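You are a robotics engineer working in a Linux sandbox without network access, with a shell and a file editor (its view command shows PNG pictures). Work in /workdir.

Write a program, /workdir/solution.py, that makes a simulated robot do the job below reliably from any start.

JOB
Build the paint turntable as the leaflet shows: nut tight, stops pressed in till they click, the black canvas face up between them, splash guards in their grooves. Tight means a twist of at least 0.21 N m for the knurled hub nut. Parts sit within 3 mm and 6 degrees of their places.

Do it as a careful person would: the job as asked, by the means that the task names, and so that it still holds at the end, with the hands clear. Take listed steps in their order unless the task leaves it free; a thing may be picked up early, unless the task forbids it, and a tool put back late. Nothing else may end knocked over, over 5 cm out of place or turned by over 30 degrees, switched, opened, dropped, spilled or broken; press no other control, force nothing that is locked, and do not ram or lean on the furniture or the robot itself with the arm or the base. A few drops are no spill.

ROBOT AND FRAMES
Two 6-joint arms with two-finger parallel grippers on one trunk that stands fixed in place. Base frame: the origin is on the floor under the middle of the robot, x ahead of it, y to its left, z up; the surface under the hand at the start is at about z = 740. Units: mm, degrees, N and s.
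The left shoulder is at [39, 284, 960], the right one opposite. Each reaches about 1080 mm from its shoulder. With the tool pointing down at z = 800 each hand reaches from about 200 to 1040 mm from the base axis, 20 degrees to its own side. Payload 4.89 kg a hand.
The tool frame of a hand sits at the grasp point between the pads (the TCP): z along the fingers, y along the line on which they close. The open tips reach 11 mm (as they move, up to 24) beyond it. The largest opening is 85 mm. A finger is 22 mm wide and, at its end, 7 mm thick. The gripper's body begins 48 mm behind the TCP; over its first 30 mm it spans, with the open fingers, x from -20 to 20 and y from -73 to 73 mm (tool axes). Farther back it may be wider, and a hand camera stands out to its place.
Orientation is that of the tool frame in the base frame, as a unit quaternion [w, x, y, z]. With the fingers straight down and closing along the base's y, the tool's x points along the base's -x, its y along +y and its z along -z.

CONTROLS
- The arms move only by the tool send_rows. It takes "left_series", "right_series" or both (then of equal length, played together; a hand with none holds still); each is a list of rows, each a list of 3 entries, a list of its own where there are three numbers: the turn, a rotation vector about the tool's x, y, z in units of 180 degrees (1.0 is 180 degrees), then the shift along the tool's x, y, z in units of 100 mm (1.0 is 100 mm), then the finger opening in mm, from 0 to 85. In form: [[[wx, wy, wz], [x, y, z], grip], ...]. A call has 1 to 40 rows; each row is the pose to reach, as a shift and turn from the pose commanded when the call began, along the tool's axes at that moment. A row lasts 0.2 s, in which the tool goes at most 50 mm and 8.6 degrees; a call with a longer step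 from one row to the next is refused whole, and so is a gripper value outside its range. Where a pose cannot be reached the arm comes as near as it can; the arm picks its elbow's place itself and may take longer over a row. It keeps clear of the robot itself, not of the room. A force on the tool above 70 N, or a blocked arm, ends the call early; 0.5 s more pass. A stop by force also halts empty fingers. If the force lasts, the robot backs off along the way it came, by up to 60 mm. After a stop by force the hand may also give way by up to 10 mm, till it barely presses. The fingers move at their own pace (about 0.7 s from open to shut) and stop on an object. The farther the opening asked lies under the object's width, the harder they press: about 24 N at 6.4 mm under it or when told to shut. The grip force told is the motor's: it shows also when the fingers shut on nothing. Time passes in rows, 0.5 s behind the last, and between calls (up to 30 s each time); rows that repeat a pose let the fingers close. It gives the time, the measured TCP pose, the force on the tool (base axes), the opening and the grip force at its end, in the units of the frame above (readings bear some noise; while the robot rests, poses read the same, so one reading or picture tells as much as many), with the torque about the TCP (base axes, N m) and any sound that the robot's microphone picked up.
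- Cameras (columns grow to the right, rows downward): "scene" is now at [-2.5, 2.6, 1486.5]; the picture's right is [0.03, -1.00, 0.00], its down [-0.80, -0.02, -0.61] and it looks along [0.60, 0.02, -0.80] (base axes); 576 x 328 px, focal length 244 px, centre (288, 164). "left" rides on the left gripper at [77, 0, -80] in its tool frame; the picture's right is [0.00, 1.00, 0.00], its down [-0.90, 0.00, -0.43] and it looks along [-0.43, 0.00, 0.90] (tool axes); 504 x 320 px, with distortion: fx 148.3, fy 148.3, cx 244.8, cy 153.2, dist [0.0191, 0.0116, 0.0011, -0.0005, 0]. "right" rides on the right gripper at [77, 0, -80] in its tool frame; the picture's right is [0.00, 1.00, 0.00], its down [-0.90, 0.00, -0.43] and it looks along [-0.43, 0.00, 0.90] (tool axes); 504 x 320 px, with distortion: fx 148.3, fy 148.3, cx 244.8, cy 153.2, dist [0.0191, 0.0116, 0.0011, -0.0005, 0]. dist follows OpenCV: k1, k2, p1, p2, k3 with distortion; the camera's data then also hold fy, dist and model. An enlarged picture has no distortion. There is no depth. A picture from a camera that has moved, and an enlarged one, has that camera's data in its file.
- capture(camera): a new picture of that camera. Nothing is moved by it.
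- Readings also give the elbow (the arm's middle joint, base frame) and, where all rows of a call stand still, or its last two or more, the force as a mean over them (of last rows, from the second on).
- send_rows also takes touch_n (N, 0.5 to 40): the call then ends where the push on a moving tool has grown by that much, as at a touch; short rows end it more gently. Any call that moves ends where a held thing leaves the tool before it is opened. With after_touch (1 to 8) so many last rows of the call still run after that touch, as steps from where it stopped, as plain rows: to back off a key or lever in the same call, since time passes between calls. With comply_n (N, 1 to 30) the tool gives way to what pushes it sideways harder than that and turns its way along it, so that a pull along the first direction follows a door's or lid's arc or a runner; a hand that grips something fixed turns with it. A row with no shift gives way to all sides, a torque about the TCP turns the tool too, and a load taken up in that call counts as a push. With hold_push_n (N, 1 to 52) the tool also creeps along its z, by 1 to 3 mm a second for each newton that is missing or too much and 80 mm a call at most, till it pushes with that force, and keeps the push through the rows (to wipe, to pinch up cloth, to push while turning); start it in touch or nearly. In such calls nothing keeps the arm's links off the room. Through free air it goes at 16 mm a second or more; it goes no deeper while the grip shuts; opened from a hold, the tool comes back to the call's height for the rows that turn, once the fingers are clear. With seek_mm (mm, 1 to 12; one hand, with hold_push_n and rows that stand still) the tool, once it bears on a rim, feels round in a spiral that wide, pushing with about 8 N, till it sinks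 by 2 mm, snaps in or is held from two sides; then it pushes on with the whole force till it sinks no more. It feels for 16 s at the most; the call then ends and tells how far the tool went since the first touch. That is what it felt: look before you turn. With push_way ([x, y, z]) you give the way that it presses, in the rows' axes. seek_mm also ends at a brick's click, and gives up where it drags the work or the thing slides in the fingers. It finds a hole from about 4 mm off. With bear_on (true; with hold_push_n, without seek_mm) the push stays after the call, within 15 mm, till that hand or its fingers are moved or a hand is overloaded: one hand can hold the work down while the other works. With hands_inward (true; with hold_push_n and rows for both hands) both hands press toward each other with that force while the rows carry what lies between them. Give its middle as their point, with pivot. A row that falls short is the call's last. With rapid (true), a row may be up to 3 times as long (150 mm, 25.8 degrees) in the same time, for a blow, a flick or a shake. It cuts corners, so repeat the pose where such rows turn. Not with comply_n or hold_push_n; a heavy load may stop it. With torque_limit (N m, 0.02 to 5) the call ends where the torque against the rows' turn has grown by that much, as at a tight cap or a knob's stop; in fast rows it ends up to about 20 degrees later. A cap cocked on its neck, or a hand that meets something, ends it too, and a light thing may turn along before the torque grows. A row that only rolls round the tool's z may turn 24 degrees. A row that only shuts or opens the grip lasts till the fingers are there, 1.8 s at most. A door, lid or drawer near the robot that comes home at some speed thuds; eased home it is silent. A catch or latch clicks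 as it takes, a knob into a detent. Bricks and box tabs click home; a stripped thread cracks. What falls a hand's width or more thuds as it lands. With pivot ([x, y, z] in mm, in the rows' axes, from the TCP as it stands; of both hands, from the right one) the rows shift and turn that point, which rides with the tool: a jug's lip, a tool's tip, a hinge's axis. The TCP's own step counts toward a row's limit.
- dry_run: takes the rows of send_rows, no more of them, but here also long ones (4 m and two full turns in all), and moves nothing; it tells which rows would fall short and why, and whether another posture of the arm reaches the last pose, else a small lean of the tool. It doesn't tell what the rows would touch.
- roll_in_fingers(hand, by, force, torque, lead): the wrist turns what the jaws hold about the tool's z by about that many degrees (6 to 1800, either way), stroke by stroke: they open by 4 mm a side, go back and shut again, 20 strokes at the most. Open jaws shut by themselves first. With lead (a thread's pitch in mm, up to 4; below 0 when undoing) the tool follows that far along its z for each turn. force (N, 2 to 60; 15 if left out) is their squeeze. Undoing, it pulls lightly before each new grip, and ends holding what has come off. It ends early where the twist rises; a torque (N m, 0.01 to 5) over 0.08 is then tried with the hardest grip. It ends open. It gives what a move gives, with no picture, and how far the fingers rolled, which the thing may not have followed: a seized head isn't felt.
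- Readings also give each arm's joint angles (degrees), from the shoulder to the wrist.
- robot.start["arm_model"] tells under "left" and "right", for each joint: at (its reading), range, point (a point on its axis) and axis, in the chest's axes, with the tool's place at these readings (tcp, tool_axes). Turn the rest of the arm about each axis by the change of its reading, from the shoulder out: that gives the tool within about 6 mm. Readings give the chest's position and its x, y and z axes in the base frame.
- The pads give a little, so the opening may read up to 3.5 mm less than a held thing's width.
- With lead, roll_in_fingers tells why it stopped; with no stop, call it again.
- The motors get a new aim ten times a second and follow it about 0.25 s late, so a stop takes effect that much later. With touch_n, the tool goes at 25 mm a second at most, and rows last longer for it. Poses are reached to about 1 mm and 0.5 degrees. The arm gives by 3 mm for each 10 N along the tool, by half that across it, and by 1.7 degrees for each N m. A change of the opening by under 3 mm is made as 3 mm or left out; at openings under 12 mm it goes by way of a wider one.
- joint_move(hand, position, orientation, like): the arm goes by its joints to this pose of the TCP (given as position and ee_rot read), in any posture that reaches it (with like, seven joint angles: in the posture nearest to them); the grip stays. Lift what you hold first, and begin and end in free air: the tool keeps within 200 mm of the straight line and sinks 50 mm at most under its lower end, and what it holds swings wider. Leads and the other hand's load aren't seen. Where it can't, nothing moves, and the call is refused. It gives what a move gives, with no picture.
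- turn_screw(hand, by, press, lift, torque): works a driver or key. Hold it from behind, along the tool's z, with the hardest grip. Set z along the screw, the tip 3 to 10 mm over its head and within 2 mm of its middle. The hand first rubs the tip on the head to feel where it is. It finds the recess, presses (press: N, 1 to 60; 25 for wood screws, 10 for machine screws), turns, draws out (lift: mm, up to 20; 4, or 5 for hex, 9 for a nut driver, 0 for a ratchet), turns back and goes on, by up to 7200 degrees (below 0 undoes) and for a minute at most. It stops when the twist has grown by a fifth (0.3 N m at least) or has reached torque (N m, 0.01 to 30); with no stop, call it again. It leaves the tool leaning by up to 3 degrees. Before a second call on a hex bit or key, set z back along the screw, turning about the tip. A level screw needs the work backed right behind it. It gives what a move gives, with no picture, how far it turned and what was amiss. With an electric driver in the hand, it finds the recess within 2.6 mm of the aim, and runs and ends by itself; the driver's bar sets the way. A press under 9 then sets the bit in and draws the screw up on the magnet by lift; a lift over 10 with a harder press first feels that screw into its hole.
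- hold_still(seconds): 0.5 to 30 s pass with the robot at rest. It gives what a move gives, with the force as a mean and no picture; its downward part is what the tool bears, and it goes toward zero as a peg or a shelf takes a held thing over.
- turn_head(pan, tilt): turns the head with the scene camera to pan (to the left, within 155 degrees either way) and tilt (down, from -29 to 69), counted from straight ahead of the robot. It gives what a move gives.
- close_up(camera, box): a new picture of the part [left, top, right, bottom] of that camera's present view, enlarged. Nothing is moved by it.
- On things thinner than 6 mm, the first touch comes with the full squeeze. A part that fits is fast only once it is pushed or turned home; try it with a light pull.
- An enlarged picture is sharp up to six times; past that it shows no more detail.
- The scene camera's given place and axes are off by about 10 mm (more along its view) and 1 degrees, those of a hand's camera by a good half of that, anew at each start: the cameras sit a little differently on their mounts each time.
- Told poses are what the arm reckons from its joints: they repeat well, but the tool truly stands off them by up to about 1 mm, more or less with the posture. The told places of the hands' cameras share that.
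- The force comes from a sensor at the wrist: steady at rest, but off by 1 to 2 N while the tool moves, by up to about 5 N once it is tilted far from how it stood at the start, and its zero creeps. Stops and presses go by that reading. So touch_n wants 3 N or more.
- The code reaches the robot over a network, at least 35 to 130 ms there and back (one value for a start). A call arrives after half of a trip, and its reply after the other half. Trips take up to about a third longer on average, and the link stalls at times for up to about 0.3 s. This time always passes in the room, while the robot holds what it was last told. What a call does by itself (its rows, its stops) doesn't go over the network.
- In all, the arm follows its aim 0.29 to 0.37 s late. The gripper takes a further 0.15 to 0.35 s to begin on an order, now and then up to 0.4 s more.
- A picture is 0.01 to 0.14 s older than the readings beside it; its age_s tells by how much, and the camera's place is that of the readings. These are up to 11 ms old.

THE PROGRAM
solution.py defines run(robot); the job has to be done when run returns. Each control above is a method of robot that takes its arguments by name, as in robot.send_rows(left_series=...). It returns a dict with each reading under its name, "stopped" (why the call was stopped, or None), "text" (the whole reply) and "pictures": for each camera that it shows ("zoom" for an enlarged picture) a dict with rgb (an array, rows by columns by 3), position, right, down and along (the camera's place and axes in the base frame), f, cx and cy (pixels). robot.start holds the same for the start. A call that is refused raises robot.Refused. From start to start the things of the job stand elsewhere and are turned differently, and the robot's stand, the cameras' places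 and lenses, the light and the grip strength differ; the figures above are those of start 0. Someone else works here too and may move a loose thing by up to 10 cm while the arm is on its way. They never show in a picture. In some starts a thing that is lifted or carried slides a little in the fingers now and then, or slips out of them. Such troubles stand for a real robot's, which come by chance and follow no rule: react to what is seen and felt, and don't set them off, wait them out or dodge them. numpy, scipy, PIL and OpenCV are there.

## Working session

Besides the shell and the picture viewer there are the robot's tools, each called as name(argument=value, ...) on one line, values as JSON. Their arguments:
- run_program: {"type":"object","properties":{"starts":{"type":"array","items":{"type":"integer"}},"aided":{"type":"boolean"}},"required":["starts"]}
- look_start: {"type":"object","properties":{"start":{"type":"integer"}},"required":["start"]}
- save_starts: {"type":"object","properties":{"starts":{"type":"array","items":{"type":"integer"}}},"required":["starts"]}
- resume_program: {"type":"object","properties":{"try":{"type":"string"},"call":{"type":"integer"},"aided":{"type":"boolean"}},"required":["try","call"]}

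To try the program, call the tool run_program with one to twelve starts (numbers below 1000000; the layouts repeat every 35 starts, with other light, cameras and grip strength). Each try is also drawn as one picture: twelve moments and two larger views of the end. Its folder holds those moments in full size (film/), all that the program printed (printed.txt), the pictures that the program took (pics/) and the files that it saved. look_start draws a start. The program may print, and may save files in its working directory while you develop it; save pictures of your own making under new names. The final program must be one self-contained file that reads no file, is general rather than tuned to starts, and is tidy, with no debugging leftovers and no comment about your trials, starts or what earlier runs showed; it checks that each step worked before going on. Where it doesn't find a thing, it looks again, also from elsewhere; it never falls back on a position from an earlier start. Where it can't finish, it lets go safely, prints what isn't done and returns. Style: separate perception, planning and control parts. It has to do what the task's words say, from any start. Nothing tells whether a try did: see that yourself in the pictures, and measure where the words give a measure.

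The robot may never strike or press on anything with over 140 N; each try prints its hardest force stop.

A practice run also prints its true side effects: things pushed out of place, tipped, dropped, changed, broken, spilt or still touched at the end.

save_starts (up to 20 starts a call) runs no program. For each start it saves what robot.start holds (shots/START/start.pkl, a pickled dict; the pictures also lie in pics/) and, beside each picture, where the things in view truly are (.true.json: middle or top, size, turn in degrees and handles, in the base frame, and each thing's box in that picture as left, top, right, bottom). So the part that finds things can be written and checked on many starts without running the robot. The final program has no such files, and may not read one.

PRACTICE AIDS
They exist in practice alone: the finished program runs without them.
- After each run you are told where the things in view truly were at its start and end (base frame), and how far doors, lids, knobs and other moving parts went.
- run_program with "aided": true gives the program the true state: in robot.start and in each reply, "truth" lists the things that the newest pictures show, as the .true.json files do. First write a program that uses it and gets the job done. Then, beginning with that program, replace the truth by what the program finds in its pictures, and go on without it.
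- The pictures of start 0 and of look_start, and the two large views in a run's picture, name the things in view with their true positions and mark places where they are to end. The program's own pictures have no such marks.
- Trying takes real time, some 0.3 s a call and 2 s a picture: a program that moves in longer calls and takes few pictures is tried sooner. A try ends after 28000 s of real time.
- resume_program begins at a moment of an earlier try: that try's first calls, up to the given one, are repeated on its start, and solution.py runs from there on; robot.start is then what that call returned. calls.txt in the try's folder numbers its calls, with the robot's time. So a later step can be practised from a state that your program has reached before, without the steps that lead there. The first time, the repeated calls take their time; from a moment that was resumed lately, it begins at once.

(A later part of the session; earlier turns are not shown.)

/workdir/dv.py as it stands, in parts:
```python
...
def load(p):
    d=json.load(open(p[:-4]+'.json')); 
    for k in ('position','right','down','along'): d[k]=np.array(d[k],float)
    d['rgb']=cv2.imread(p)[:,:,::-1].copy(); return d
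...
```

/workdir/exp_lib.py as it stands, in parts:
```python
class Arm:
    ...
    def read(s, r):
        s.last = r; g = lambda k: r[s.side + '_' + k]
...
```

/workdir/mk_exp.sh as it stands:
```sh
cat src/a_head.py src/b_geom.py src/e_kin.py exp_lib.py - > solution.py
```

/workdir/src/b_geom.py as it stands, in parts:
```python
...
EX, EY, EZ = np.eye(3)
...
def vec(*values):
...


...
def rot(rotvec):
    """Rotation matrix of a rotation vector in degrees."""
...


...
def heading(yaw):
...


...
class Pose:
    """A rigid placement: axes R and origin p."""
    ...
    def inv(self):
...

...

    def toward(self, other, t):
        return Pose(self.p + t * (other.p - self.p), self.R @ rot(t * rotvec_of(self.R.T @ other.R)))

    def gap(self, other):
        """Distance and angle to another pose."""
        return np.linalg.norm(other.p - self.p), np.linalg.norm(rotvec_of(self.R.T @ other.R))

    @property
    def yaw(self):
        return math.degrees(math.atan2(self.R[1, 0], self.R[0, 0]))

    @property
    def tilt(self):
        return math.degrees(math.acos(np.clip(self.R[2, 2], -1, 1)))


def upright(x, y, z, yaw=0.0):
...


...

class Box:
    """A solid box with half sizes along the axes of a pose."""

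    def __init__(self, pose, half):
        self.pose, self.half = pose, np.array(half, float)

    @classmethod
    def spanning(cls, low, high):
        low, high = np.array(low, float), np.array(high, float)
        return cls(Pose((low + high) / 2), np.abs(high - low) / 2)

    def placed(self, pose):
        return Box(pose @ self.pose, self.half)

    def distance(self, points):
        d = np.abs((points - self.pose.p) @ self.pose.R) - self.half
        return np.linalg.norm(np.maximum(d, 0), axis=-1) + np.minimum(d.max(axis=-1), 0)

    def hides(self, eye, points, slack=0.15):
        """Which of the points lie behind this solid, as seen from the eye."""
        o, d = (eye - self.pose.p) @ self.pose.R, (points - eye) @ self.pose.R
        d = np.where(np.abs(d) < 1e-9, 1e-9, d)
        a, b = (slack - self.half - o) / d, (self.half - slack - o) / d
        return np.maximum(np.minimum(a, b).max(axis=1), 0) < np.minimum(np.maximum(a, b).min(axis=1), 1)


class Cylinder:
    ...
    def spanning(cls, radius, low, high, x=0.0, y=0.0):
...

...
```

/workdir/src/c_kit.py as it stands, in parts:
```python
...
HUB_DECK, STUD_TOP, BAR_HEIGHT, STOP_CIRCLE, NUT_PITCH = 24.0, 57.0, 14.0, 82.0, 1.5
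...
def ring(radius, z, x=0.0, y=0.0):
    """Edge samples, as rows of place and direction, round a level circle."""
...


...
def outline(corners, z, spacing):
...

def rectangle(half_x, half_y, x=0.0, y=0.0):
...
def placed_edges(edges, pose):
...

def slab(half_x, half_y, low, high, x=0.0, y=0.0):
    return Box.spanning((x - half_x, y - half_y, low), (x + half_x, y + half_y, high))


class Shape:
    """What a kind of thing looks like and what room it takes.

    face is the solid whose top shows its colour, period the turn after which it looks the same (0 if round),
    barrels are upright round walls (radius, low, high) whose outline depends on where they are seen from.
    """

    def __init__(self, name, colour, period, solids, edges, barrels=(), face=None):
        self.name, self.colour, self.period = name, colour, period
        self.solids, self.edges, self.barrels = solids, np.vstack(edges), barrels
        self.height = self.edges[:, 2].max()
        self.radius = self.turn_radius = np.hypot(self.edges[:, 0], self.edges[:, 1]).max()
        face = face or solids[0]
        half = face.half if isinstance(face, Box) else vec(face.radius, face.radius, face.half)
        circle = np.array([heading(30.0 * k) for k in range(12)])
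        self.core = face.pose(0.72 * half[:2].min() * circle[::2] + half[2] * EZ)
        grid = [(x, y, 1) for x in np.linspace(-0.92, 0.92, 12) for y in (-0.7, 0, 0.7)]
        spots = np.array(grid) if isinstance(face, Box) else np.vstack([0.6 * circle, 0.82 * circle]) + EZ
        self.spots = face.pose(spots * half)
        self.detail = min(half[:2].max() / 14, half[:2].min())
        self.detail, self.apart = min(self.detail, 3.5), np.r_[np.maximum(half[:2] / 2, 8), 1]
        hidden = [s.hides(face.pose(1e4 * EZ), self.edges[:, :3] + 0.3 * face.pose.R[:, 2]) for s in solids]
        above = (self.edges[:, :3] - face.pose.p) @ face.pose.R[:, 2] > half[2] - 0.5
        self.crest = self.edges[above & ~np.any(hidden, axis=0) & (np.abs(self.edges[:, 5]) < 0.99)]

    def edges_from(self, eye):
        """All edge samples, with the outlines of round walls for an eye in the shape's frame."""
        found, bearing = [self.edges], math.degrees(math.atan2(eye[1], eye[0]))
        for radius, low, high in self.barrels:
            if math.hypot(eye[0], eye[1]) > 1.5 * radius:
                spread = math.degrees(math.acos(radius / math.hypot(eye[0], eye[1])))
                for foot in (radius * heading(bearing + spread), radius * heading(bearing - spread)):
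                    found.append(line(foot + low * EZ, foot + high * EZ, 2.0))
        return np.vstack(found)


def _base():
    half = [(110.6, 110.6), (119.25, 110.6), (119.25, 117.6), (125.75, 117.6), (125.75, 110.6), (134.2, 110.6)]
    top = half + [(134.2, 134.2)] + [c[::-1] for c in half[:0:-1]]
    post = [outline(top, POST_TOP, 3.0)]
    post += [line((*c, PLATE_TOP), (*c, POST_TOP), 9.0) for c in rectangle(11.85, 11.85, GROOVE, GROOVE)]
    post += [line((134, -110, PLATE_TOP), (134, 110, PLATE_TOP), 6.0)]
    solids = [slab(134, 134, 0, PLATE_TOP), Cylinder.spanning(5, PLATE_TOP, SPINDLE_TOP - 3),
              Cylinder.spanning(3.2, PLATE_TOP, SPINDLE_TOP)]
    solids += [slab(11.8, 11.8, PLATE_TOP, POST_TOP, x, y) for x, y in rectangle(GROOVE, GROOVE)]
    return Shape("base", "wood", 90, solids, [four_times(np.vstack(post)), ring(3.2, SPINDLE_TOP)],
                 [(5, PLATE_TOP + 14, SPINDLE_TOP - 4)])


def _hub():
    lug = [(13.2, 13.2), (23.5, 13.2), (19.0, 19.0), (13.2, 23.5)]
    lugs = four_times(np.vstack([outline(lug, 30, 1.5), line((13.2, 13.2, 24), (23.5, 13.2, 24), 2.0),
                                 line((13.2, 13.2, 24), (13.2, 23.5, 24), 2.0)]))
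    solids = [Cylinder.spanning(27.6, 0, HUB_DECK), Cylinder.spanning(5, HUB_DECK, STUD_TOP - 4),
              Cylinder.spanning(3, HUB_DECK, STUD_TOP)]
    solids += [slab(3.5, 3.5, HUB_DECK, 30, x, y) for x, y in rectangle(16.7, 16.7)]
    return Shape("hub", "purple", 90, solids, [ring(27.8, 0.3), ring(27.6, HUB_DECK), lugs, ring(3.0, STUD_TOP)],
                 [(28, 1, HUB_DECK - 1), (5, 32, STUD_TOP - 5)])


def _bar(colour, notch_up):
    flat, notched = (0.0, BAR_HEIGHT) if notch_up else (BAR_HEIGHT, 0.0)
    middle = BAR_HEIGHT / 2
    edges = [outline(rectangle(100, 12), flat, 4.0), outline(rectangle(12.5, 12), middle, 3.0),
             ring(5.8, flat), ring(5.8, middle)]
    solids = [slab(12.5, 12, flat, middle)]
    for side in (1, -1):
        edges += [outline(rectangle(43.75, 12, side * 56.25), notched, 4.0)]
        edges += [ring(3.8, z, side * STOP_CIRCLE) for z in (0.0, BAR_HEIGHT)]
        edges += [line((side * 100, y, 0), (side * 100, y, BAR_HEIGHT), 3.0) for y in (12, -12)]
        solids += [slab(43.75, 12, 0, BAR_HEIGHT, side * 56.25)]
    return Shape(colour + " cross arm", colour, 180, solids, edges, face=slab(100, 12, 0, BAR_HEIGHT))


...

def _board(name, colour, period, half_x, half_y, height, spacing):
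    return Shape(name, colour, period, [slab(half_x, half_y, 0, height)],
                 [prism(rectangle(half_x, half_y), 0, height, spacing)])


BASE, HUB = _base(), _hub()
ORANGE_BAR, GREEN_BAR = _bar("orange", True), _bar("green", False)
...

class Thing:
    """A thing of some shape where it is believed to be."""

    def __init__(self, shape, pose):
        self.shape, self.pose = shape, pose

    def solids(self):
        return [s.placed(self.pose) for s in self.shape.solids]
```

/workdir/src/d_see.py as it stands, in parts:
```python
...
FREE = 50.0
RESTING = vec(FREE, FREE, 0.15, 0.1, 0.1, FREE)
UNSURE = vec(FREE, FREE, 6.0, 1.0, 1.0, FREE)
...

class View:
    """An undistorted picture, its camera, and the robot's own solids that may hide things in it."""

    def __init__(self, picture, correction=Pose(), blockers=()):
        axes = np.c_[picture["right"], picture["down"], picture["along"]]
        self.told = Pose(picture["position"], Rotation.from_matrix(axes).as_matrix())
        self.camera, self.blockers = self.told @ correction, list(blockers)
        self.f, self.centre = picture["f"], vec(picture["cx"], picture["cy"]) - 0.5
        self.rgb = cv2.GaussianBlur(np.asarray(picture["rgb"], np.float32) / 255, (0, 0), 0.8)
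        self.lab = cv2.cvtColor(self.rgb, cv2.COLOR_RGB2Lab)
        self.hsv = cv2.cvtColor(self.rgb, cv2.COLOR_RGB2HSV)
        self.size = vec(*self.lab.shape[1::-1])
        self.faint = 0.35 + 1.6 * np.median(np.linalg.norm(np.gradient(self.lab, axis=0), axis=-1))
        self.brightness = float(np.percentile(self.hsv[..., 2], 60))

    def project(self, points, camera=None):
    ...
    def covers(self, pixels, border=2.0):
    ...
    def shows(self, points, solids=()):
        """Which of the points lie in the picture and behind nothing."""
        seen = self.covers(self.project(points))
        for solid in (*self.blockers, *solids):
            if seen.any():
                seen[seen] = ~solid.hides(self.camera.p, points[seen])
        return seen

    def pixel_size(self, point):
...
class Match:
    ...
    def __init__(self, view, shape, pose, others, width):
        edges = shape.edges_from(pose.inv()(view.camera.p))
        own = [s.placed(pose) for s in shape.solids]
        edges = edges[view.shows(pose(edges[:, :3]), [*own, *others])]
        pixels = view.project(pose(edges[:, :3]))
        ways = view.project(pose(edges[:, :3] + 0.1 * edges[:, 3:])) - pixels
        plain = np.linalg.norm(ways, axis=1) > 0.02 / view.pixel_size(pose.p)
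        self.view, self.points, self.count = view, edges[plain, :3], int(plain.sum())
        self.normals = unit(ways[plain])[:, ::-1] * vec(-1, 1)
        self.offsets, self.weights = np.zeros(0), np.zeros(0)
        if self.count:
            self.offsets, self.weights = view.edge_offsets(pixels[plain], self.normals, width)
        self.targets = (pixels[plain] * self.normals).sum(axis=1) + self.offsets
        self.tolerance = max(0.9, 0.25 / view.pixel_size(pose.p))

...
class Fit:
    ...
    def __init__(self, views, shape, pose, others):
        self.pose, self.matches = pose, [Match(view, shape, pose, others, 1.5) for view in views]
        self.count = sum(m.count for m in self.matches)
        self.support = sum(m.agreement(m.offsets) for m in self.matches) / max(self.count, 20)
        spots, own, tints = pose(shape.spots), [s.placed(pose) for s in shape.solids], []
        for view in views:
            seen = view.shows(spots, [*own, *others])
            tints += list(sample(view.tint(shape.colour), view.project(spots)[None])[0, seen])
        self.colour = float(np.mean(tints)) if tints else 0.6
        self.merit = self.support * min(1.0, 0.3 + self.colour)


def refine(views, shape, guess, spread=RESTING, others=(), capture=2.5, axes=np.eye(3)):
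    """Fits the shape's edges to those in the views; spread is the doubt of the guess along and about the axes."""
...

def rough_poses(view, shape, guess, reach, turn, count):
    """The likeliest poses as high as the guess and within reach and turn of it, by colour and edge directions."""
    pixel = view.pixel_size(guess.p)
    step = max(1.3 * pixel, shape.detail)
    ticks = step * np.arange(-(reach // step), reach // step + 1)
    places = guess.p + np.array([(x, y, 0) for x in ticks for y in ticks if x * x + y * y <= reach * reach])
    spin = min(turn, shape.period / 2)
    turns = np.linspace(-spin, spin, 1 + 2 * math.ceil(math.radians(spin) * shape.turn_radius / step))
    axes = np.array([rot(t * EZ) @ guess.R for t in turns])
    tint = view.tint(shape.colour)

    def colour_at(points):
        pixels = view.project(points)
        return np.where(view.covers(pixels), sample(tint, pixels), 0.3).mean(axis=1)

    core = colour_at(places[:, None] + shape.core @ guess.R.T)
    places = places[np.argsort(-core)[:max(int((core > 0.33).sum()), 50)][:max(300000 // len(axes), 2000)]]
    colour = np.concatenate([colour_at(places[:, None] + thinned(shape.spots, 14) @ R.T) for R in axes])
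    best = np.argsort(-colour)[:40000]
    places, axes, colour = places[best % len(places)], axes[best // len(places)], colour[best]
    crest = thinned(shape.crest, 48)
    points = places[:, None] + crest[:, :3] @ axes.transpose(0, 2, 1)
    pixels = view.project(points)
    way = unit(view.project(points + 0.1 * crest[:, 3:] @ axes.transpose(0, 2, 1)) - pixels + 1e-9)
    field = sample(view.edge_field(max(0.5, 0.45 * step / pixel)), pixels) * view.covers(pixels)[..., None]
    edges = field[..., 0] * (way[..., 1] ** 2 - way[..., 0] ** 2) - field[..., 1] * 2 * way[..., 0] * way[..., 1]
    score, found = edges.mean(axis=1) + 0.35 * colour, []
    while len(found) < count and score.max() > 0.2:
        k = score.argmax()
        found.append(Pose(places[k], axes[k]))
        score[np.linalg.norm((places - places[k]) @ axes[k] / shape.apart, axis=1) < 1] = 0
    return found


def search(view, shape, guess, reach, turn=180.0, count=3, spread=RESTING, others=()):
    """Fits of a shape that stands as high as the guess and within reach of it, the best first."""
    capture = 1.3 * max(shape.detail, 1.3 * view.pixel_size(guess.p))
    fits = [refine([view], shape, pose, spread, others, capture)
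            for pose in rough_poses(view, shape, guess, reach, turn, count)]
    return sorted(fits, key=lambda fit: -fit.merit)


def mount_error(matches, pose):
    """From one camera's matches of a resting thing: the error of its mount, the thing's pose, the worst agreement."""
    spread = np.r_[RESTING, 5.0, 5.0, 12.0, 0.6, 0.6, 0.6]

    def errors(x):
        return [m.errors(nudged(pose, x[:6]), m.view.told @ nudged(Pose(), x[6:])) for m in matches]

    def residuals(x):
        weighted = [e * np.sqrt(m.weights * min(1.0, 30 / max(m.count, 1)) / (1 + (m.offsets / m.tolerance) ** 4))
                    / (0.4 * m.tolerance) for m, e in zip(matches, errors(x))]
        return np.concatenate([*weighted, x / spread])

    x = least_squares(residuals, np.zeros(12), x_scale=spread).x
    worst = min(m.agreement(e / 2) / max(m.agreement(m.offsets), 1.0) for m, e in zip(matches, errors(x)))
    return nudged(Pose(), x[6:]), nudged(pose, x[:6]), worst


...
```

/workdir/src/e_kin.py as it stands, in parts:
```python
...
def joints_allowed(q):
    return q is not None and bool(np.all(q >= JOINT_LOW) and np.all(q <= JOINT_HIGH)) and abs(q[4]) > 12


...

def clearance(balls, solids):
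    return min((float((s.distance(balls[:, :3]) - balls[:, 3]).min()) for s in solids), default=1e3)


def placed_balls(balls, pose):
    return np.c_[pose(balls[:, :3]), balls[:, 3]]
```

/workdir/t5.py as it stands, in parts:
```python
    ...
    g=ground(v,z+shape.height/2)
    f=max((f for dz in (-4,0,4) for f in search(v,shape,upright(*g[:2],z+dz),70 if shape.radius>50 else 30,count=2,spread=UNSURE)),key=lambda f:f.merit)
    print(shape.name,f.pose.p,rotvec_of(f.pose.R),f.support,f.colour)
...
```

```bash
cd /workdir && cat runs/*/printed.txt | grep -o "stopped[^|]*\|heard:[^|]*\|leant[^|]*\|fell short[^|]*\|short[^|]*" | sed 's/[0-9.]\+/N/g' | cut -c1-260 | sort | uniq -c | sort -rn | head -30; python - <<'EOF'
import pickle
d=pickle.load(open('/workdir/shots/9/start.pkl','rb'))
print(d.keys()); print({k:v for k,v in d['pictures']['left'].items() if k!='rgb'}); print({k:v for k,v in d['pictures']['scene'].items() if k!='rgb'}); print(d['text'][-600:])
EOF
python truth_list.py; head -5 runs/021_start9/calls.txt | cut -c1-200
```

```text
     16 stopped in row N (left hand): touch
      7 stopped in row N (left hand): the force on the tool changed by as much as was asked; the commanded pose now lies on the row's line, as far along as the tool got
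      6 stopped in row N (right hand): touch
      5 stopped: the twist at the wrist rose to the torque asked for
      3 heard: snap
      2 stopped in row N (left hand): the held thing left the tool; the commanded pose is now the measured one
      1 stopped', 'text', 'time_s', 'left_position', 'left_ee_rot', 'left_force', 'left_torque', 'left_gripper_width', 'left_grasp_force', 'left_joint angles', 'left_elbow', 'right_position', 'right_ee_rot', 'right_force', 'right_torque', 'right_gripper_width', 'right
      1 stopped', 'text', 'left hand would fall short', 'pictures'])
      1 stopped in row N (left hand): the force on the tool passed its limit at N N (the readings are from after the stop); the commanded pose is now the measured one
      1 short: row N (row N: joint N at its end (N is at the shoulder); short by N mm and N degrees; no clear posture reaches the last pose from here)
      1 leant on something, up to N N 
      1 heard: thud 
dict_keys(['stopped', 'text', 'time_s', 'left_position', 'left_ee_rot', 'left_force', 'left_torque', 'left_gripper_width', 'left_grasp_force', 'left_joint angles', 'left_elbow', 'right_position', 'right_ee_rot', 'right_force', 'right_torque', 'right_gripper_width', 'right_grasp_force', 'right_joint angles', 'right_elbow', 'chest position', 'chest axes', 'head pan, tilt', 'pictures', 'arm_model'])
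{'position': array([ 567.2,   59.6, 1082.7]), 'right': array([1.3e-03, 1.0e+00, 2.0e-04]), 'down': array([ 0.9026, -0.0012,  0.4305]), 'along': array([ 4.305e-01, -5.000e-04, -9.026e-01]), 'f': 148.3, 'cx': 244.8, 'cy': 153.2, 'fy': 148.3, 'dist': array([ 0.0191,  0.0116,  0.0011, -0.0005,  0.    ]), 'model': 'radial', 'age_s': 0.082}
{'position': array([  -4.2,  -23.3, 1488.5]), 'right': array([-0.2741, -0.9617,  0.    ]), 'down': array([-0.7514,  0.2141, -0.6242]), 'along': array([ 0.6003, -0.1711, -0.7813]), 'f': 231.9, 'cx': 288.0, 'cy': 164.0, 'age_s': 0.082}
0.0, 0.0]
left_torque: [0.0, 0.0, 0.0]
left_gripper_width: 85.0
left_grasp_force: 0.0
left_joint angles: [20.5, 27.0, 0.0, 76.9, 103.9, 90.1, 20.4]
left_elbow: [237.9, 345.9, 1338.9]
right_position: [522.2, -444.1, 1045.4]
right_ee_rot: [-0.001, 0.0, 1.0, 0.0]
right_force: [0.0, 0.0, 0.0]
right_torque: [0.0, 0.0, 0.0]
right_gripper_width: 85.0
right_grasp_force: 0.2
right_joint angles: [-19.8, -5.0, 0.0, 109.1, 104.1, 90.0, -19.8]
right_elbow: [27.9, -401.2, 1382.9]
chest position: [-0.0, -0.0, 959.8]
chest axes: [[1.0, 0.0, 0.0], [0.0, 1.0, 0.0], [0.0, 0.0, 1.0]]
head pan, tilt: [-15.9, 51.4]
0 base 713,12@-93|canv 1025,20|wash 891,71|stop 496,85|guard 410,-103|or 1055,-126@167|gr 961,-212@-174|bear 408,-18|hub 505,-17|nut 324,-12  740.0
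1 base 701,-146@-92|canv 1025,-30|wash 891,21|stop 496,35|guard 410,-153|or 1023,-172@-145|gr 1001,-271@-1|bear 760,56|hub 501,-90|nut 366,-88  740.0
2 base 655,-60@180|canv 975,20|wash 841,71|stop 446,85|guard 360,-103|or 981,-98@-166|gr 992,-226@144|bear 360,-46|hub 459,-36|nut 261,19  740.0
3 base 655,-110@-180|canv 975,-30|wash 841,21|stop 446,35|guard 360,-153|or 936,-162@15|gr 1064,-268@9|bear 548,105|hub 458,-48|nut 356,-94  740.0
5 base 705,-110@-180|canv 1025,-30|wash 891,21|stop 496,35|guard 410,-153|or 988,77@-178|gr 1029,-166@9|bear 402,-51|hub 513,-73|nut 285,-66  740.0
6 base 655,90@180|canv 975,170|wash 841,221|stop 446,235|guard 360,47|or 915,22@179|gr 935,-45@178|bear 360,-215|hub 443,112|nut 282,163  740.0
7 base 655,-60@180|canv 975,20|wash 841,71|stop 446,85|guard 360,-103|or 916,-123@5|gr 1027,-241@-170|bear 434,156|hub 427,-26|nut 341,17  740.0
8 base 655,-10@-180|canv 975,70|wash 841,121|stop 446,135|guard 360,-53|or 946,-49@-18|gr 1045,-185@-167|bear 338,-231|hub 399,63|nut 265,45  740.0
9 base 705,-110@-180|canv 1025,-30|wash 891,21|stop 496,35|guard 410,-153|or 1003,-178@156|gr 977,-343@109|bear 439,-354|hub 444,-65|nut 360,-78  740.0
10 base 705,-110@180|canv 1025,-30|wash 891,21|stop 496,35|guard 410,-153|or 979,-179@-27|gr 994,-264@0|bear 616,69|hub 449,-77|nut 335,-66  740.0
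11 base 655,-10@180|canv 975,70|wash 841,121|stop 446,135|guard 360,-53|or 979,-82@-8|gr 942,-172@-161|bear 341,197|hub 417,40|nut 346,31  740.0
12 base 655,90@-180|canv 975,170|wash 841,221|stop 446,235|guard 360,47|or 979,56@9|gr 956,-100@-58|bear 326,138|hub 525,271|nut 244,125  740.0
13 base 655,-110@-180|canv 975,-30|wash 841,21|stop 446,35|guard 360,-153|or 965,-163@-168|gr 1014,-272@-5|bear 598,80|hub 421,-62|nut 254,-37  740.0
14 base 655,90@180|canv 975,170|wash 841,221|stop 446,235|guard 360,47|or 973,25@10|gr 983,-51@-176|bear 376,-139|hub 410,169|nut 376,101  740.0
15 base 673,144@91|canv 975,170|wash 841,221|stop 446,235|guard 360,47|or 966,73@19|gr 960,-87@-81|bear 324,-136|hub 369,112|nut 244,165  740.0
16 base 655,40@180|canv 975,120|wash 841,171|stop 446,185|guard 360,-3|or 979,-122@-34|gr 972,9@-17|bear 365,103|hub 470,102|nut 269,105  740.0
17 base 655,-10@180|canv 975,70|wash 841,121|stop 446,135|guard 360,-53|or 992,-19@-159|gr 1073,-174@172|bear 435,76|hub 464,0|nut 320,11  740.0
18 base 655,-10@180|canv 975,70|wash 841,121|stop 446,135|guard 360,-53|or 939,-91@4|gr 990,-38@180|bear 351,44|hub 452,41|nut 262,43  740.0
19 base 705,-10@180|canv 1025,70|wash 891,121|stop 496,135|guard 410,-53|or 1024,-31@173|gr 1026,-151@-175|bear 405,61|hub 505,54|nut 327,63  740.0
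1 1.4 s send_rows
2 2.8 s send_rows
3 5.9 s send_rows
4 6.0 s capture
5 6.1 s close_up
```

```bash
cd /workdir && python - <<'EOF'
s=open('src/b_geom.py').read()
a=s.index('class Box:')
s=s[:a]+'''def tool_level(p, yaw, pitch, camera_side):
    """A tool pointing along heading(yaw) and pitched down, its fingers one over the other."""
    z, y = heading(yaw), camera_side * EZ
    return Pose(p, rot(pitch * np.cross(EZ, z)) @ np.c_[np.cross(y, z), y, z])


def bearing_of(v):
    return math.degrees(math.atan2(v[1], v[0]))


def flat(v):
    return v * vec(1, 1, 0)


class Solid:
    """A box with half sizes along the axes of a pose or, if round, the cylinder about its z axis that fits in it."""

    def __init__(self, pose, half, is_round=False):
        self.pose, self.half, self.is_round = pose, np.array(half, float), is_round

    def placed(self, pose):
        return Solid(pose @ self.pose, self.half, self.is_round)

    def grown(self, by):
        return Solid(self.pose, self.half + by, self.is_round)

    def hides(self, eye, points, slack=0.15):
        """Which of the points lie behind this solid, as seen from the eye."""
        o, d = (eye - self.pose.p) @ self.pose.R, (points - eye) @ self.pose.R
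        d, half = np.where(np.abs(d) < 1e-9, 1e-9, d), self.half - slack
        near, far = (-half - o) / d, (half - o) / d
        enter, leave = np.minimum(near, far).max(axis=1), np.maximum(near, far).min(axis=1)
        if self.is_round:
            a, b = (d[:, :2] ** 2).sum(axis=1), d[:, :2] @ o[:2]
            root = np.sqrt(np.maximum(b * b - a * (o[:2] @ o[:2] - half[0] ** 2), 0))
            enter, leave = np.maximum(enter, (-b - root) / a), np.minimum(leave, (-b + root) / a)
        return np.maximum(enter, 0) < np.minimum(leave, 1)


class Solids:
    """Many solids, stacked for measuring distances."""

    def __init__(self, solids):
        self.p, self.R = np.array([s.pose.p for s in solids]), np.array([s.pose.R for s in solids])
        self.half, self.is_round = np.array([s.half for s in solids]), np.array([s.is_round for s in solids])

    def distances(self, points):
        """The distance of each point from each solid, below 0 inside it; a row for each solid."""
        q = np.abs((points - self.p[:, None]) @ self.R)
        q[self.is_round, :, 0] = np.hypot(q[self.is_round, :, 0], q[self.is_round, :, 1])
        q[self.is_round, :, 1] = 0
        d = q - self.half[:, None]
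        return np.sqrt((np.maximum(d, 0) ** 2).sum(axis=-1)) + np.minimum(d.max(axis=-1), 0)


def block(low, high):
    return Solid(Pose(np.add(low, high) / 2), np.abs(np.subtract(high, low)) / 2)


def slab(half_x, half_y, low, high, x=0.0, y=0.0):
    return block((x - half_x, y - half_y, low), (x + half_x, y + half_y, high))


def drum(radius, low, high):
    return Solid(Pose((0, 0, (low + high) / 2)), (radius, radius, (high - low) / 2), True)


'''
s=s.replace('''    @property
    def yaw(self):
        return math.degrees(math.atan2(self.R[1, 0], self.R[0, 0]))
''','''    def levelled(self):
        return upright(*self.p, self.yaw)

    @property
    def yaw(self):
        return bearing_of(self.R[:, 0])
''')
open('src/b_geom.py','w').write(s)

s=open('src/c_kit.py').read()
import re
a=s.index('def slab('); b=s.index('class Shape:')
s=s[:a]+s[b:]
s=s.replace('Cylinder.spanning(','drum(')
a=s.index('        self.radius = self.turn_radius'); b=s.index('    def edges_from')
s=s[:a]+'''        self.radius = np.hypot(self.edges[:, 0], self.edges[:, 1]).max()
        self._describe_face(face or solids[0])

    def _describe_face(self, face):
        """Places to sample when searching: the face's core, spots all over it, its rim from inside and outside."""
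        half, circle = face.half, np.array([heading(30.0 * k) for k in range(12)])
        self.detail, self.apart = min(half[:2].max() / 14, half[:2].min(), 3.5), np.maximum(1.2 * half, 8)
        self.core = face.pose(0.72 * half[:2].min() * circle[::2] + half[2] * EZ)
        if face.is_round:
            spots, rim, outward = np.vstack([0.6 * circle, 0.82 * circle]), circle, circle
        else:
            spots = np.array([(x, y, 0) for x in np.linspace(-0.92, 0.92, 12) for y in (-0.7, 0, 0.7)])
            outward = np.repeat(circle[::3], 2, axis=0)
            rim = outward + np.cross(EZ, outward) * np.tile([[0.4], [-0.4]], (4, 1))
        self.spots = face.pose((spots + EZ) * half)
        self.inside = face.pose((rim + EZ) * half - outward * np.minimum(3.0, 0.6 * half))
        self.outside = face.pose((rim + EZ) * half + outward * 3.5)
        points, normal = self.edges[:, :3], face.pose.R[:, 2]
        hidden = np.any([s.hides(face.pose(1e4 * EZ), points + 0.3 * normal) for s in self.solids], axis=0)
        on_top = ((points - face.pose.p) @ normal > half[2] - 0.8) & (np.abs(self.edges[:, 3:] @ normal) < 0.5)
        self.crest = self.edges[on_top & ~hidden]

'''+s[b:]
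s=s.replace("found, bearing = [self.edges], math.degrees(math.atan2(eye[1], eye[0]))","found, bearing = [self.edges], bearing_of(eye)")
s=s.replace('''def _board(''','''def _leaflet():
    """The board leans back from its foot, which runs along x; it faces +y."""
    board = Pose((0, 0, 0), rot(-63.0 * EX)) @ Pose((0, -152, 0))
    edges = placed_edges(outline(rectangle(216, 152), 0, 10.0), board)
    return Shape("leaflet", "paper", 360, [slab(216, 152, -3, 0).placed(board)], [edges])


def _board(''')
s=s.replace("BASE, HUB = _base(), _hub()","BASE, HUB, LEAFLET = _base(), _hub(), _leaflet()")
a=s.index('class Thing:')
s=s[:a]+'''class Thing:
    """A thing of some shape where it is believed to be, and the thing that it is mounted on."""

    def __init__(self, shape, pose):
        self.shape, self.pose, self.parent = shape, pose, None

    def solids(self):
        return [s.placed(self.pose) for s in self.shape.solids]

    def rides_on(self, other):
        return self is other or (self.parent is not None and self.parent.rides_on(other))


'''
s=s.replace("lug = [(13.2, 13.2), (23.5, 13.2), (19.0, 19.0), (13.2, 23.5)]","lug = [(13.2, 13.2), (23.5, 13.2), (19.0, 19.0), (13.2, 23.5)]")
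s=s.replace("[ring(27.8, 0.3), ring(27.6, HUB_DECK), lugs, ring(3.0, STUD_TOP)]","[ring(28, 0.3), ring(27.9, HUB_DECK - 0.4), lugs, ring(3.0, STUD_TOP)]").replace("solids = [drum(27.6, 0, HUB_DECK)","solids = [drum(27.8, 0, HUB_DECK - 0.4)")
s=s.replace("ring(3.8, z, side * STOP_CIRCLE)","ring(3.6, z, side * STOP_CIRCLE)")
open('src/c_kit.py','w').write(s)

s=open('src/d_see.py').read()
s=s.replace('Box.spanning(','block(')
s=s.replace('''    def __init__(self, picture, correction=Pose(), blockers=()):''','''    def __init__(self, picture, correction=Pose(), blockers=(), brightness=None):''')
s=s.replace("self.brightness = float(np.percentile(self.hsv[..., 2], 60))","self.brightness = brightness or float(np.percentile(self.hsv[..., 2], 60))")
s=s.replace('''        own = [s.placed(pose) for s in shape.solids]
        edges = edges[view.shows(pose(edges[:, :3]), [*own, *others])]
''','''        edges = edges[unhidden(pose.inv()(view.camera.p), edges[:, :3], shape.solids)]
        seen = view.shows(pose(edges[:, :3]), others)
        edges, self.shown = edges[seen], seen.mean()
''')
s=s.replace('''        seen = self.covers(self.project(points))
        for solid in (*self.blockers, *solids):
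            if seen.any():
                seen[seen] = ~solid.hides(self.camera.p, points[seen])
        return seen
''','''        seen = self.covers(self.project(points))
        seen[seen] = unhidden(self.camera.p, points[seen], [*self.blockers, *solids])
        return seen
''')
s=s.replace('''class View:
''','''def unhidden(eye, points, solids):
    """Which of the points none of the solids hides from the eye."""
    seen = np.ones(len(points), bool)
    if len(points) and len(solids):
        middle = points.mean(axis=0)
        spread, way = np.linalg.norm(points - middle, axis=1).max(), middle - eye
        centres = np.array([s.pose.p for s in solids]) - eye
        off_line = centres - np.clip(centres @ way / (way @ way), 0, 1)[:, None] * way
        for k in np.flatnonzero(np.linalg.norm(off_line, axis=1) - spread
                                < np.linalg.norm([s.half for s in solids], axis=1)):
            seen &= ~solids[k].hides(eye, points)
    return seen


class View:
''')
s=s.replace('''        self.count = sum(m.count for m in self.matches)
''','''        self.count, self.shown = sum(m.count for m in self.matches), max(m.shown for m in self.matches)
''')
s=s.replace("def rough_poses(view, shape, guess, reach, turn, count):","def rough_poses(view, shape, guess, reach, turn, count, others):")
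s=s.replace("shape.turn_radius","shape.radius")
s=s.replace('''    core = colour_at(places[:, None] + shape.core @ guess.R.T)
''','''    core = colour_at(places[:, None] + shape.core @ guess.R.T)
    if reach > 2 * shape.apart[:2].min():
        core *= view.shows(places + guess.R @ shape.core.mean(axis=0), others)
''')
s=s.replace('''    score, found = edges.mean(axis=1) + 0.35 * colour, []
''','''    inside, outside = (colour_at(places[:, None] + rim @ axes.transpose(0, 2, 1))
                       for rim in (shape.inside, shape.outside))
    score, found = edges.mean(axis=1) + 0.25 * colour + 0.3 * (inside - outside), []
''')
s=s.replace("for pose in rough_poses(view, shape, guess, reach, turn, count)]","for pose in rough_poses(view, shape, guess, reach, turn, count, others)]")
open('src/d_see.py','w').write(s)
s=open('src/e_kin.py').read()
a=s.index('def clearance('); b=s.index('def placed_balls')
s=s[:a]+s[b:]
s=s.replace("abs(q[4]) > 12","q[4] > 7")
open('src/e_kin.py','w').write(s)
EOF
python t4.py 12 45; python t6.py
```

```text
start 12 [0.64, 0.59, 0.66]
  washer   2 0.96/1.00/125(1.6) 0.80/0.98/102(2.0) 0.84/1.00/125(1.0) 0.74/1.00/125(1.1)  BAD 0.49/1.00/127(516) 0.43/1.00/125(452) 3.0s
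  bearing  1 0.67/1.00/143(1.6)  BAD 0.56/0.93/115(528) 0.38/0.89/146(484) 2.7s
  able hub 1 0.74/0.90/284(2.4) 0.84/0.95/293(1.7)  BAD 0.35/0.50/286(688) 0.38/0.40/313(721) 2.0s
  nut      1 0.73/1.00/128(3.0)  BAD 0.56/1.00/130(578) 0.49/1.00/130(879) 1.4s
  vas stop 3 0.81/1.00/113(1.2) 0.77/1.00/113(1.6) 0.67/1.00/113(2.0)  BAD 0.70/1.00/113(55) 0.56/0.34/113(17) 1.2s
  orange   1 0.71/0.98/279(1.4)  BAD 0.37/0.49/148(56) 0.31/0.39/234(17) 1.7s
  green    1 0.86/1.00/258(3.2)  BAD 0.34/0.60/258(10) 0.29/0.41/259(18) 1.2s
  primed   1 0.72/1.00/192(1.6)  BAD 0.38/0.50/120(701) 0.34/0.58/161(93) 3.1s
  guard    4 0.94/0.97/201(4.5) 0.77/0.96/199(2.2) 0.75/0.97/199(3.1)  BAD 0.62/0.87/173(34) 0.47/0.75/207(368) 4.2s
start 45 [0.61, 0.56, 0.56]
  washer   2 0.98/1.00/125(2.1) 0.84/1.00/76(2.5) 0.91/1.00/125(0.7) 0.85/1.00/125(0.5)  BAD 0.46/1.00/126(276) 0.41/0.92/125(298) 3.4s
  bearing  1 0.66/1.00/145(0.7) 0.72/1.00/109(1.2)  BAD 0.46/0.98/146(331) 0.39/0.99/145(336) 3.2s
  able hub 1 0.72/0.97/316(1.4)  BAD 0.36/0.30/268(727) 0.26/0.50/283(688) 1.6s
  nut      1 0.78/0.98/127(1.6)  BAD 0.42/1.00/99(359) 0.42/0.97/129(529) 1.6s
  vas stop 3 0.68/1.00/113(0.4) 0.65/1.00/113(0.6) 0.64/1.00/113(0.7)  BAD 0.70/1.00/114(54) 0.51/0.35/113(17) 1.0s
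  orange   1 0.77/1.00/279(1.8)  BAD 0.54/1.00/154(6) 0.38/0.67/197(109) 1.8s
  green    1 0.82/1.00/258(1.4)  BAD 0.31/0.56/195(105) 0.32/0.43/259(19) 1.1s
  primed   1 0.67/1.00/184(1.6)  BAD 0.50/0.44/120(702) 0.42/0.30/158(567) 3.3s
  guard    4 0.85/0.92/199(1.3) 0.78/0.97/199(1.3) 0.78/0.97/199(1.8) 0.76/0.98/199(1.3)  BAD 0.44/0.69/193(381) 0.42/0.86/199(142) 4.3s
```

```bash
cd /workdir && python - <<'EOF'
s=open('src/d_see.py').read()
s=s.replace("RESTING = vec(FREE, FREE, 0.15, 0.1, 0.1, FREE)","RESTING = vec(FREE, FREE, 0.4, 0.15, 0.15, FREE)")
s=s.replace('''    places = guess.p + np.array([(x, y, 0) for x in ticks for y in ticks if x * x + y * y <= reach * reach])
''','''    places = np.stack(np.meshgrid(ticks, ticks, 0), axis=-1).reshape(-1, 3)
    places = guess.levelled()(places[np.linalg.norm(places, axis=1) <= reach])
''')
a=s.index("    fits = [refine([view], shape, pose, spread, others, capture)"); b=s.index("    return sorted(fits")
s=s[:a]+'''    fits = []
    for pose in rough_poses(view, shape, guess, reach, turn, count, others):
        tries = [refine([view], shape, pose, spread, others, capture)]
        if shape.period == 180 and tries[0].merit > 0.3:
            tries += [refine([view], shape, slid, spread, others, capture)
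                      for slid in rough_poses(view, shape, tries[0].pose, min(reach, 70), 0, 1, ())]
        fits.append(max(tries, key=lambda fit: fit.merit))
'''+s[b:]
s=s.replace("spread = np.r_[RESTING, 5.0, 5.0, 12.0, 0.6, 0.6, 0.6]","spread = vec(FREE, FREE, 0.15, 0.1, 0.1, FREE, 5.0, 5.0, 12.0, 0.6, 0.6, 0.6)")
open('src/d_see.py','w').write(s)
EOF
python t4.py | grep -v "^start" | awk '{k=$1; print}' | sort | cut -c1-170
```

```text
  able hub 1 0.65/0.98/319(1.6)  BAD 0.35/0.33/317(34) 0.34/0.28/326(32) 1.1s
  able hub 1 0.72/0.97/316(1.4)  BAD 0.36/0.34/270(727) 0.26/0.50/282(689) 0.9s
  able hub 1 0.73/0.90/284(2.4) 0.83/0.95/293(1.7)  BAD 0.39/0.42/304(722) 0.35/0.51/287(689) 1.8s
  able hub 1 0.77/0.96/319(0.9)  BAD 0.40/0.58/281(708) 0.41/0.44/321(738) 1.4s
  able hub 1 0.83/1.00/274(0.8)  BAD 0.40/0.66/205(710) 0.53/0.34/167(753) 1.4s
  able hub 1 0.85/0.96/316(0.8)  BAD 0.45/0.41/314(657) 0.42/0.34/327(33) 0.9s
  able hub 1 0.85/0.99/316(0.7)  BAD 0.36/0.26/313(37) 0.28/0.25/281(656) 0.8s
  able hub 1 0.87/1.00/315(1.0)  BAD 0.36/0.65/281(715) 0.37/0.24/297(755) 1.4s
  able hub 1 0.90/0.91/314(1.1)  BAD 0.36/0.73/304(640) 0.44/0.49/321(671) 1.0s
  bearing  1 0.66/1.00/145(0.7) 0.72/1.00/109(1.2)  BAD 0.47/0.98/146(331) 0.39/0.99/145(336) 2.0s
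  bearing  1 0.68/1.00/143(1.6)  BAD 0.56/0.93/115(528) 0.37/0.89/146(484) 3.0s
  bearing  1 0.72/1.00/146(2.2)  BAD 0.49/0.96/100(307) 0.47/1.00/89(634) 3.0s
  bearing  1 0.76/1.00/130(1.3)  BAD 0.58/0.83/130(85) 0.49/0.90/143(490) 2.7s
  bearing  1 0.76/1.00/146(1.8)  BAD 0.45/1.00/141(528) 0.44/0.76/146(144) 2.7s
  bearing  1 0.77/1.00/144(0.8)  BAD 0.43/0.92/146(500) 0.41/1.00/145(297) 2.9s
  bearing  1 0.84/1.00/146(1.2)  BAD 0.47/0.99/146(195) 0.44/0.98/145(227) 3.1s
  bearing  1 0.85/1.00/146(1.7)  BAD 0.42/0.95/146(414) 0.40/0.99/102(411) 2.2s
  bearing  1 0.89/1.00/145(2.3)  BAD 0.44/0.73/139(284) 0.37/1.00/147(669) 3.0s
  green    1 0.82/1.00/258(1.4)  BAD 0.31/0.56/195(105) 0.32/0.43/259(19) 1.0s
  green    1 0.84/1.00/258(1.6)  BAD 0.42/0.43/186(84) 0.37/0.47/155(49) 1.4s
  green    1 0.86/1.00/258(2.8)  BAD 0.24/0.49/259(14) 0.26/0.36/258(20) 1.3s
  green    1 0.86/1.00/258(3.2) 0.38/0.82/258(3.2)  BAD 0.28/0.41/259(18) 0.42/0.09/138(95) 1.5s
  green    1 0.88/0.98/258(0.7)  BAD 0.40/0.36/161(78) 0.29/0.44/233(105) 1.5s
  green    1 0.88/1.00/259(1.8)  BAD 0.56/0.90/259(21) 0.31/0.62/259(17) 1.2s
  green    1 0.89/1.00/243(2.1)  BAD 0.77/0.93/110(6) 0.37/0.61/259(15) 2.2s
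  green    1 0.90/1.00/259(1.3) 0.37/0.83/259(1.6)  BAD 0.29/0.49/259(82) 0.43/0.00/186(855) 1.0s
  green    1 0.91/1.00/258(1.2)  BAD 0.27/0.48/259(94) 0.26/0.50/258(20) 1.0s
  guard    4 0.83/0.98/199(0.3) 0.82/0.98/199(0.4) 0.82/0.98/199(0.3) 0.80/0.97/199(0.4)  BAD 0.51/0.79/210(367) 0.40/0.92/188(165) 3.3s
  guard    4 0.84/0.98/199(1.3) 0.80/0.96/199(1.4) 0.75/0.98/199(1.7) 0.75/0.98/199(1.6)  BAD 0.44/0.96/158(163) 0.34/0.69/187(395) 4.1s
  guard    4 0.88/0.93/201(1.4) 0.80/0.98/199(1.4) 0.79/0.98/199(1.4) 0.79/0.97/199(1.8)  BAD 0.50/0.69/191(384) 0.42/0.86/199(142) 3.4s
  guard    4 0.94/0.98/201(4.6) 0.82/0.96/199(2.6) 0.82/0.95/199(2.6) 0.82/0.95/199(2.5)  BAD 0.57/0.79/188(39) 0.52/0.81/206(371) 4.8s
  guard    4 0.95/0.96/201(0.8) 0.95/0.96/201(0.8) 0.95/0.96/201(0.8) 0.94/0.95/201(0.7)  BAD 0.47/0.67/177(382) 0.43/0.82/215(153) 3.8s
  guard    4 0.96/0.97/199(1.7) 0.81/0.97/199(1.4) 0.78/0.98/199(1.3) 0.77/0.98/199(1.2)  BAD 0.46/0.85/187(84) 0.50/0.60/178(836) 5.0s
  guard    4 0.96/0.98/201(0.4) 0.87/0.97/199(1.1) 0.86/0.97/199(1.1) 0.86/0.97/199(1.1)  BAD 0.39/0.82/194(141) 0.38/0.78/200(359) 4.8s
  guard    4 0.99/0.94/201(0.3) 0.82/0.98/199(1.0) 0.82/0.98/199(1.0) 0.81/0.98/199(0.9)  BAD 0.41/0.87/105(187) 0.39/0.96/171(553) 3.8s
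  guard    4 0.99/0.96/201(0.7) 0.84/0.99/199(0.6) 0.84/0.99/199(0.6) 0.84/0.99/199(0.5)  BAD 0.43/0.71/185(450) 0.53/0.46/142(236) 5.1s
  nut      1 0.73/1.00/128(3.0)  BAD 0.54/1.00/130(578) 0.49/1.00/130(879) 1.7s
  nut      1 0.76/1.00/128(1.8)  BAD 0.54/1.00/130(531) 0.54/1.00/130(504) 1.5s
  nut      1 0.79/0.96/128(1.7)  BAD 0.55/0.97/130(588) 0.46/1.00/131(888) 1.4s
  nut      1 0.79/0.98/127(1.6)  BAD 0.42/1.00/131(847) 0.42/1.00/99(359) 1.0s
  nut      1 0.80/1.00/128(3.0)  BAD 0.57/0.96/125(328) 0.53/1.00/130(599) 1.4s
  nut      1 0.81/0.99/127(1.1)  BAD 0.53/1.00/130(533) 0.44/1.00/131(821) 1.7s
  nut      1 0.82/0.99/128(0.9)  BAD 0.55/0.93/130(284) 0.52/1.00/130(567) 1.7s
  nut      1 0.89/0.96/114(0.4)  BAD 0.59/0.98/130(520) 0.56/1.00/130(508) 1.1s
  nut      1 0.89/0.97/112(1.1)  BAD 0.58/0.93/130(557) 0.55/0.89/130(578) 1.6s
  orange   1 0.55/0.64/279(0.9)  BAD 0.32/0.47/269(113) 0.21/0.41/279(16) 1.0s
  orange   1 0.58/0.67/279(0.3)  BAD 0.49/0.79/150(23) 0.34/0.59/164(36) 1.4s
  orange   1 0.65/0.81/279(1.2)  BAD 0.59/0.89/164(110) 0.43/0.23/211(101) 1.8s
  orange   1 0.71/0.98/279(1.5)  BAD 0.38/0.49/148(56) 0.31/0.39/234(17) 1.6s
  orange   1 0.74/0.99/278(1.8)  BAD 0.43/0.36/260(300) 0.26/0.51/279(89) 1.6s
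  orange   1 0.77/1.00/279(1.8)  BAD 0.54/1.00/154(6) 0.39/0.67/197(109) 1.3s
  orange   1 0.80/0.98/279(1.4)  BAD 0.43/0.82/279(34) 0.33/0.40/226(109) 1.8s
  orange   1 0.81/0.82/279(1.8)  BAD 0.39/0.68/279(13) 0.36/0.31/211(108) 1.3s
  orange   1 0.89/0.98/279(0.3)  BAD 0.32/0.53/279(12) 0.42/0.24/264(287) 1.7s
  primed   1 0.64/1.00/181(3.4)  BAD 0.50/0.40/120(703) 0.29/0.41/158(579) 2.4s
  primed   1 0.69/1.00/184(1.7)  BAD 0.51/0.44/120(702) 0.42/0.30/158(567) 2.2s
  primed   1 0.75/1.00/192(2.4)  BAD 0.44/0.41/99(701) 0.41/0.41/158(569) 3.2s
  primed   1 0.81/1.00/158(1.9)  BAD 0.38/0.35/154(561) 0.41/0.23/111(128) 2.6s
  primed   1 0.82/1.00/192(1.0)  BAD 0.37/0.50/120(701) 0.34/0.58/161(93) 3.6s
  primed   1 0.84/1.00/158(0.7)  BAD 0.55/0.34/158(693) 0.33/0.49/110(135) 3.0s
  primed   1 0.84/1.00/192(1.2)  BAD 0.48/0.41/120(704) 0.36/0.60/154(92) 2.2s
  primed   1 0.84/1.00/192(1.6)  BAD 0.57/0.49/120(700) 0.44/0.49/158(570) 3.2s
  primed   1 0.86/1.00/192(0.9)  BAD 0.64/0.27/66(531) 0.44/0.47/92(412) 2.5s
  vas stop 3 0.69/1.00/113(0.3) 0.65/1.00/113(0.6) 0.64/1.00/113(0.7)  BAD 0.71/1.00/113(54) 0.54/0.35/113(17) 0.5s
  vas stop 3 0.77/1.00/112(2.6) 0.68/1.00/113(2.3) 0.64/1.00/113(2.5)  BAD 0.76/1.00/113(56) 0.50/0.49/112(10) 0.9s
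  vas stop 3 0.80/1.00/113(1.2) 0.77/1.00/113(1.5) 0.67/1.00/113(1.9)  BAD 0.70/1.00/113(55) 0.57/0.35/113(17) 1.1s
  vas stop 3 0.83/1.00/112(1.2) 0.78/0.98/113(1.2) 0.78/0.99/112(1.2)  BAD 0.92/0.95/112(54) 0.44/0.28/110(86) 1.0s
  vas stop 3 0.90/1.00/113(0.9) 0.88/1.00/113(0.8) 0.81/1.00/113(0.8)  BAD 0.81/1.00/113(53) 0.52/0.49/110(12) 0.9s
  vas stop 3 0.90/1.00/113(1.4) 0.85/1.00/113(1.4) 0.85/1.00/113(1.3)  BAD 0.83/1.00/114(56) 0.51/0.48/111(11) 0.6s
  vas stop 3 0.92/1.00/111(1.2) 0.88/1.00/113(1.2) 0.85/1.00/113(1.2)  BAD 0.84/1.00/113(55) 0.53/0.47/110(11) 0.8s
  vas stop 4 0.79/1.00/110(2.6) 0.75/1.00/114(2.5) 0.74/1.00/113(2.4) 0.70/1.00/114(2.3)  BAD 0.49/0.34/110(98) 0.41/0.47/109(11) 0.8s
  vas stop 4 0.83/1.00/112(2.4) 0.81/1.00/113(2.1) 0.78/0.99/113(2.0) 0.75/1.00/113(1.9)  BAD 0.40/0.26/108(907) 0.39/0.25/113(409) 0.8s
  washer   1 0.75/1.00/125(1.8)  BAD 0.97/1.00/125(70) 0.92/1.00/125(71) 3.3s
  washer   1 0.95/1.00/126(1.9) 0.89/1.00/83(2.2)  BAD 0.94/1.00/126(73) 0.82/1.00/126(71) 3.3s
  washer   2 0.93/1.00/125(0.6) 0.80/0.95/125(1.0) 0.84/1.00/125(0.3) 0.75/1.00/125(0.8)  BAD 0.51/1.00/126(492) 0.47/0.89/125(50) 3.3s
  washer   2 0.93/1.00/125(0.8) 0.79/0.97/125(1.4) 0.78/1.00/125(0.5) 0.75/1.00/100(1.0)  BAD 0.56/1.00/125(413) 0.46/1.00/125(450) 2.3s
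  washer   2 0.93/1.00/125(1.4) 0.78/0.97/126(1.2) 0.79/1.00/125(0.9) 0.72/1.00/121(0.9)  BAD 0.48/1.00/126(575) 0.46/1.00/125(450) 3.2s
  washer   2 0.93/1.00/125(1.5) 0.82/1.00/125(1.2) 0.81/1.00/96(1.6) 0.75/1.00/125(2.1)  BAD 0.54/0.72/129(564) 0.50/1.00/129(487) 3.3s
  washer   2 0.96/1.00/125(1.7) 0.80/0.98/102(2.0) 0.86/1.00/125(1.0) 0.74/1.00/125(1.0)  BAD 0.49/1.00/127(516) 0.43/1.00/125(452) 3.0s
  washer   2 0.97/1.00/125(2.2) 0.82/0.99/125(2.8) 0.87/1.00/125(0.8) 0.76/1.00/125(1.8)  BAD 0.54/1.00/125(541) 0.38/1.00/115(276) 3.1s
  washer   2 0.98/1.00/125(2.1) 0.84/1.00/76(2.5) 0.92/1.00/125(0.8) 0.85/1.00/125(0.6)  BAD 0.46/1.00/126(276) 0.42/0.92/125(298) 2.1s
```

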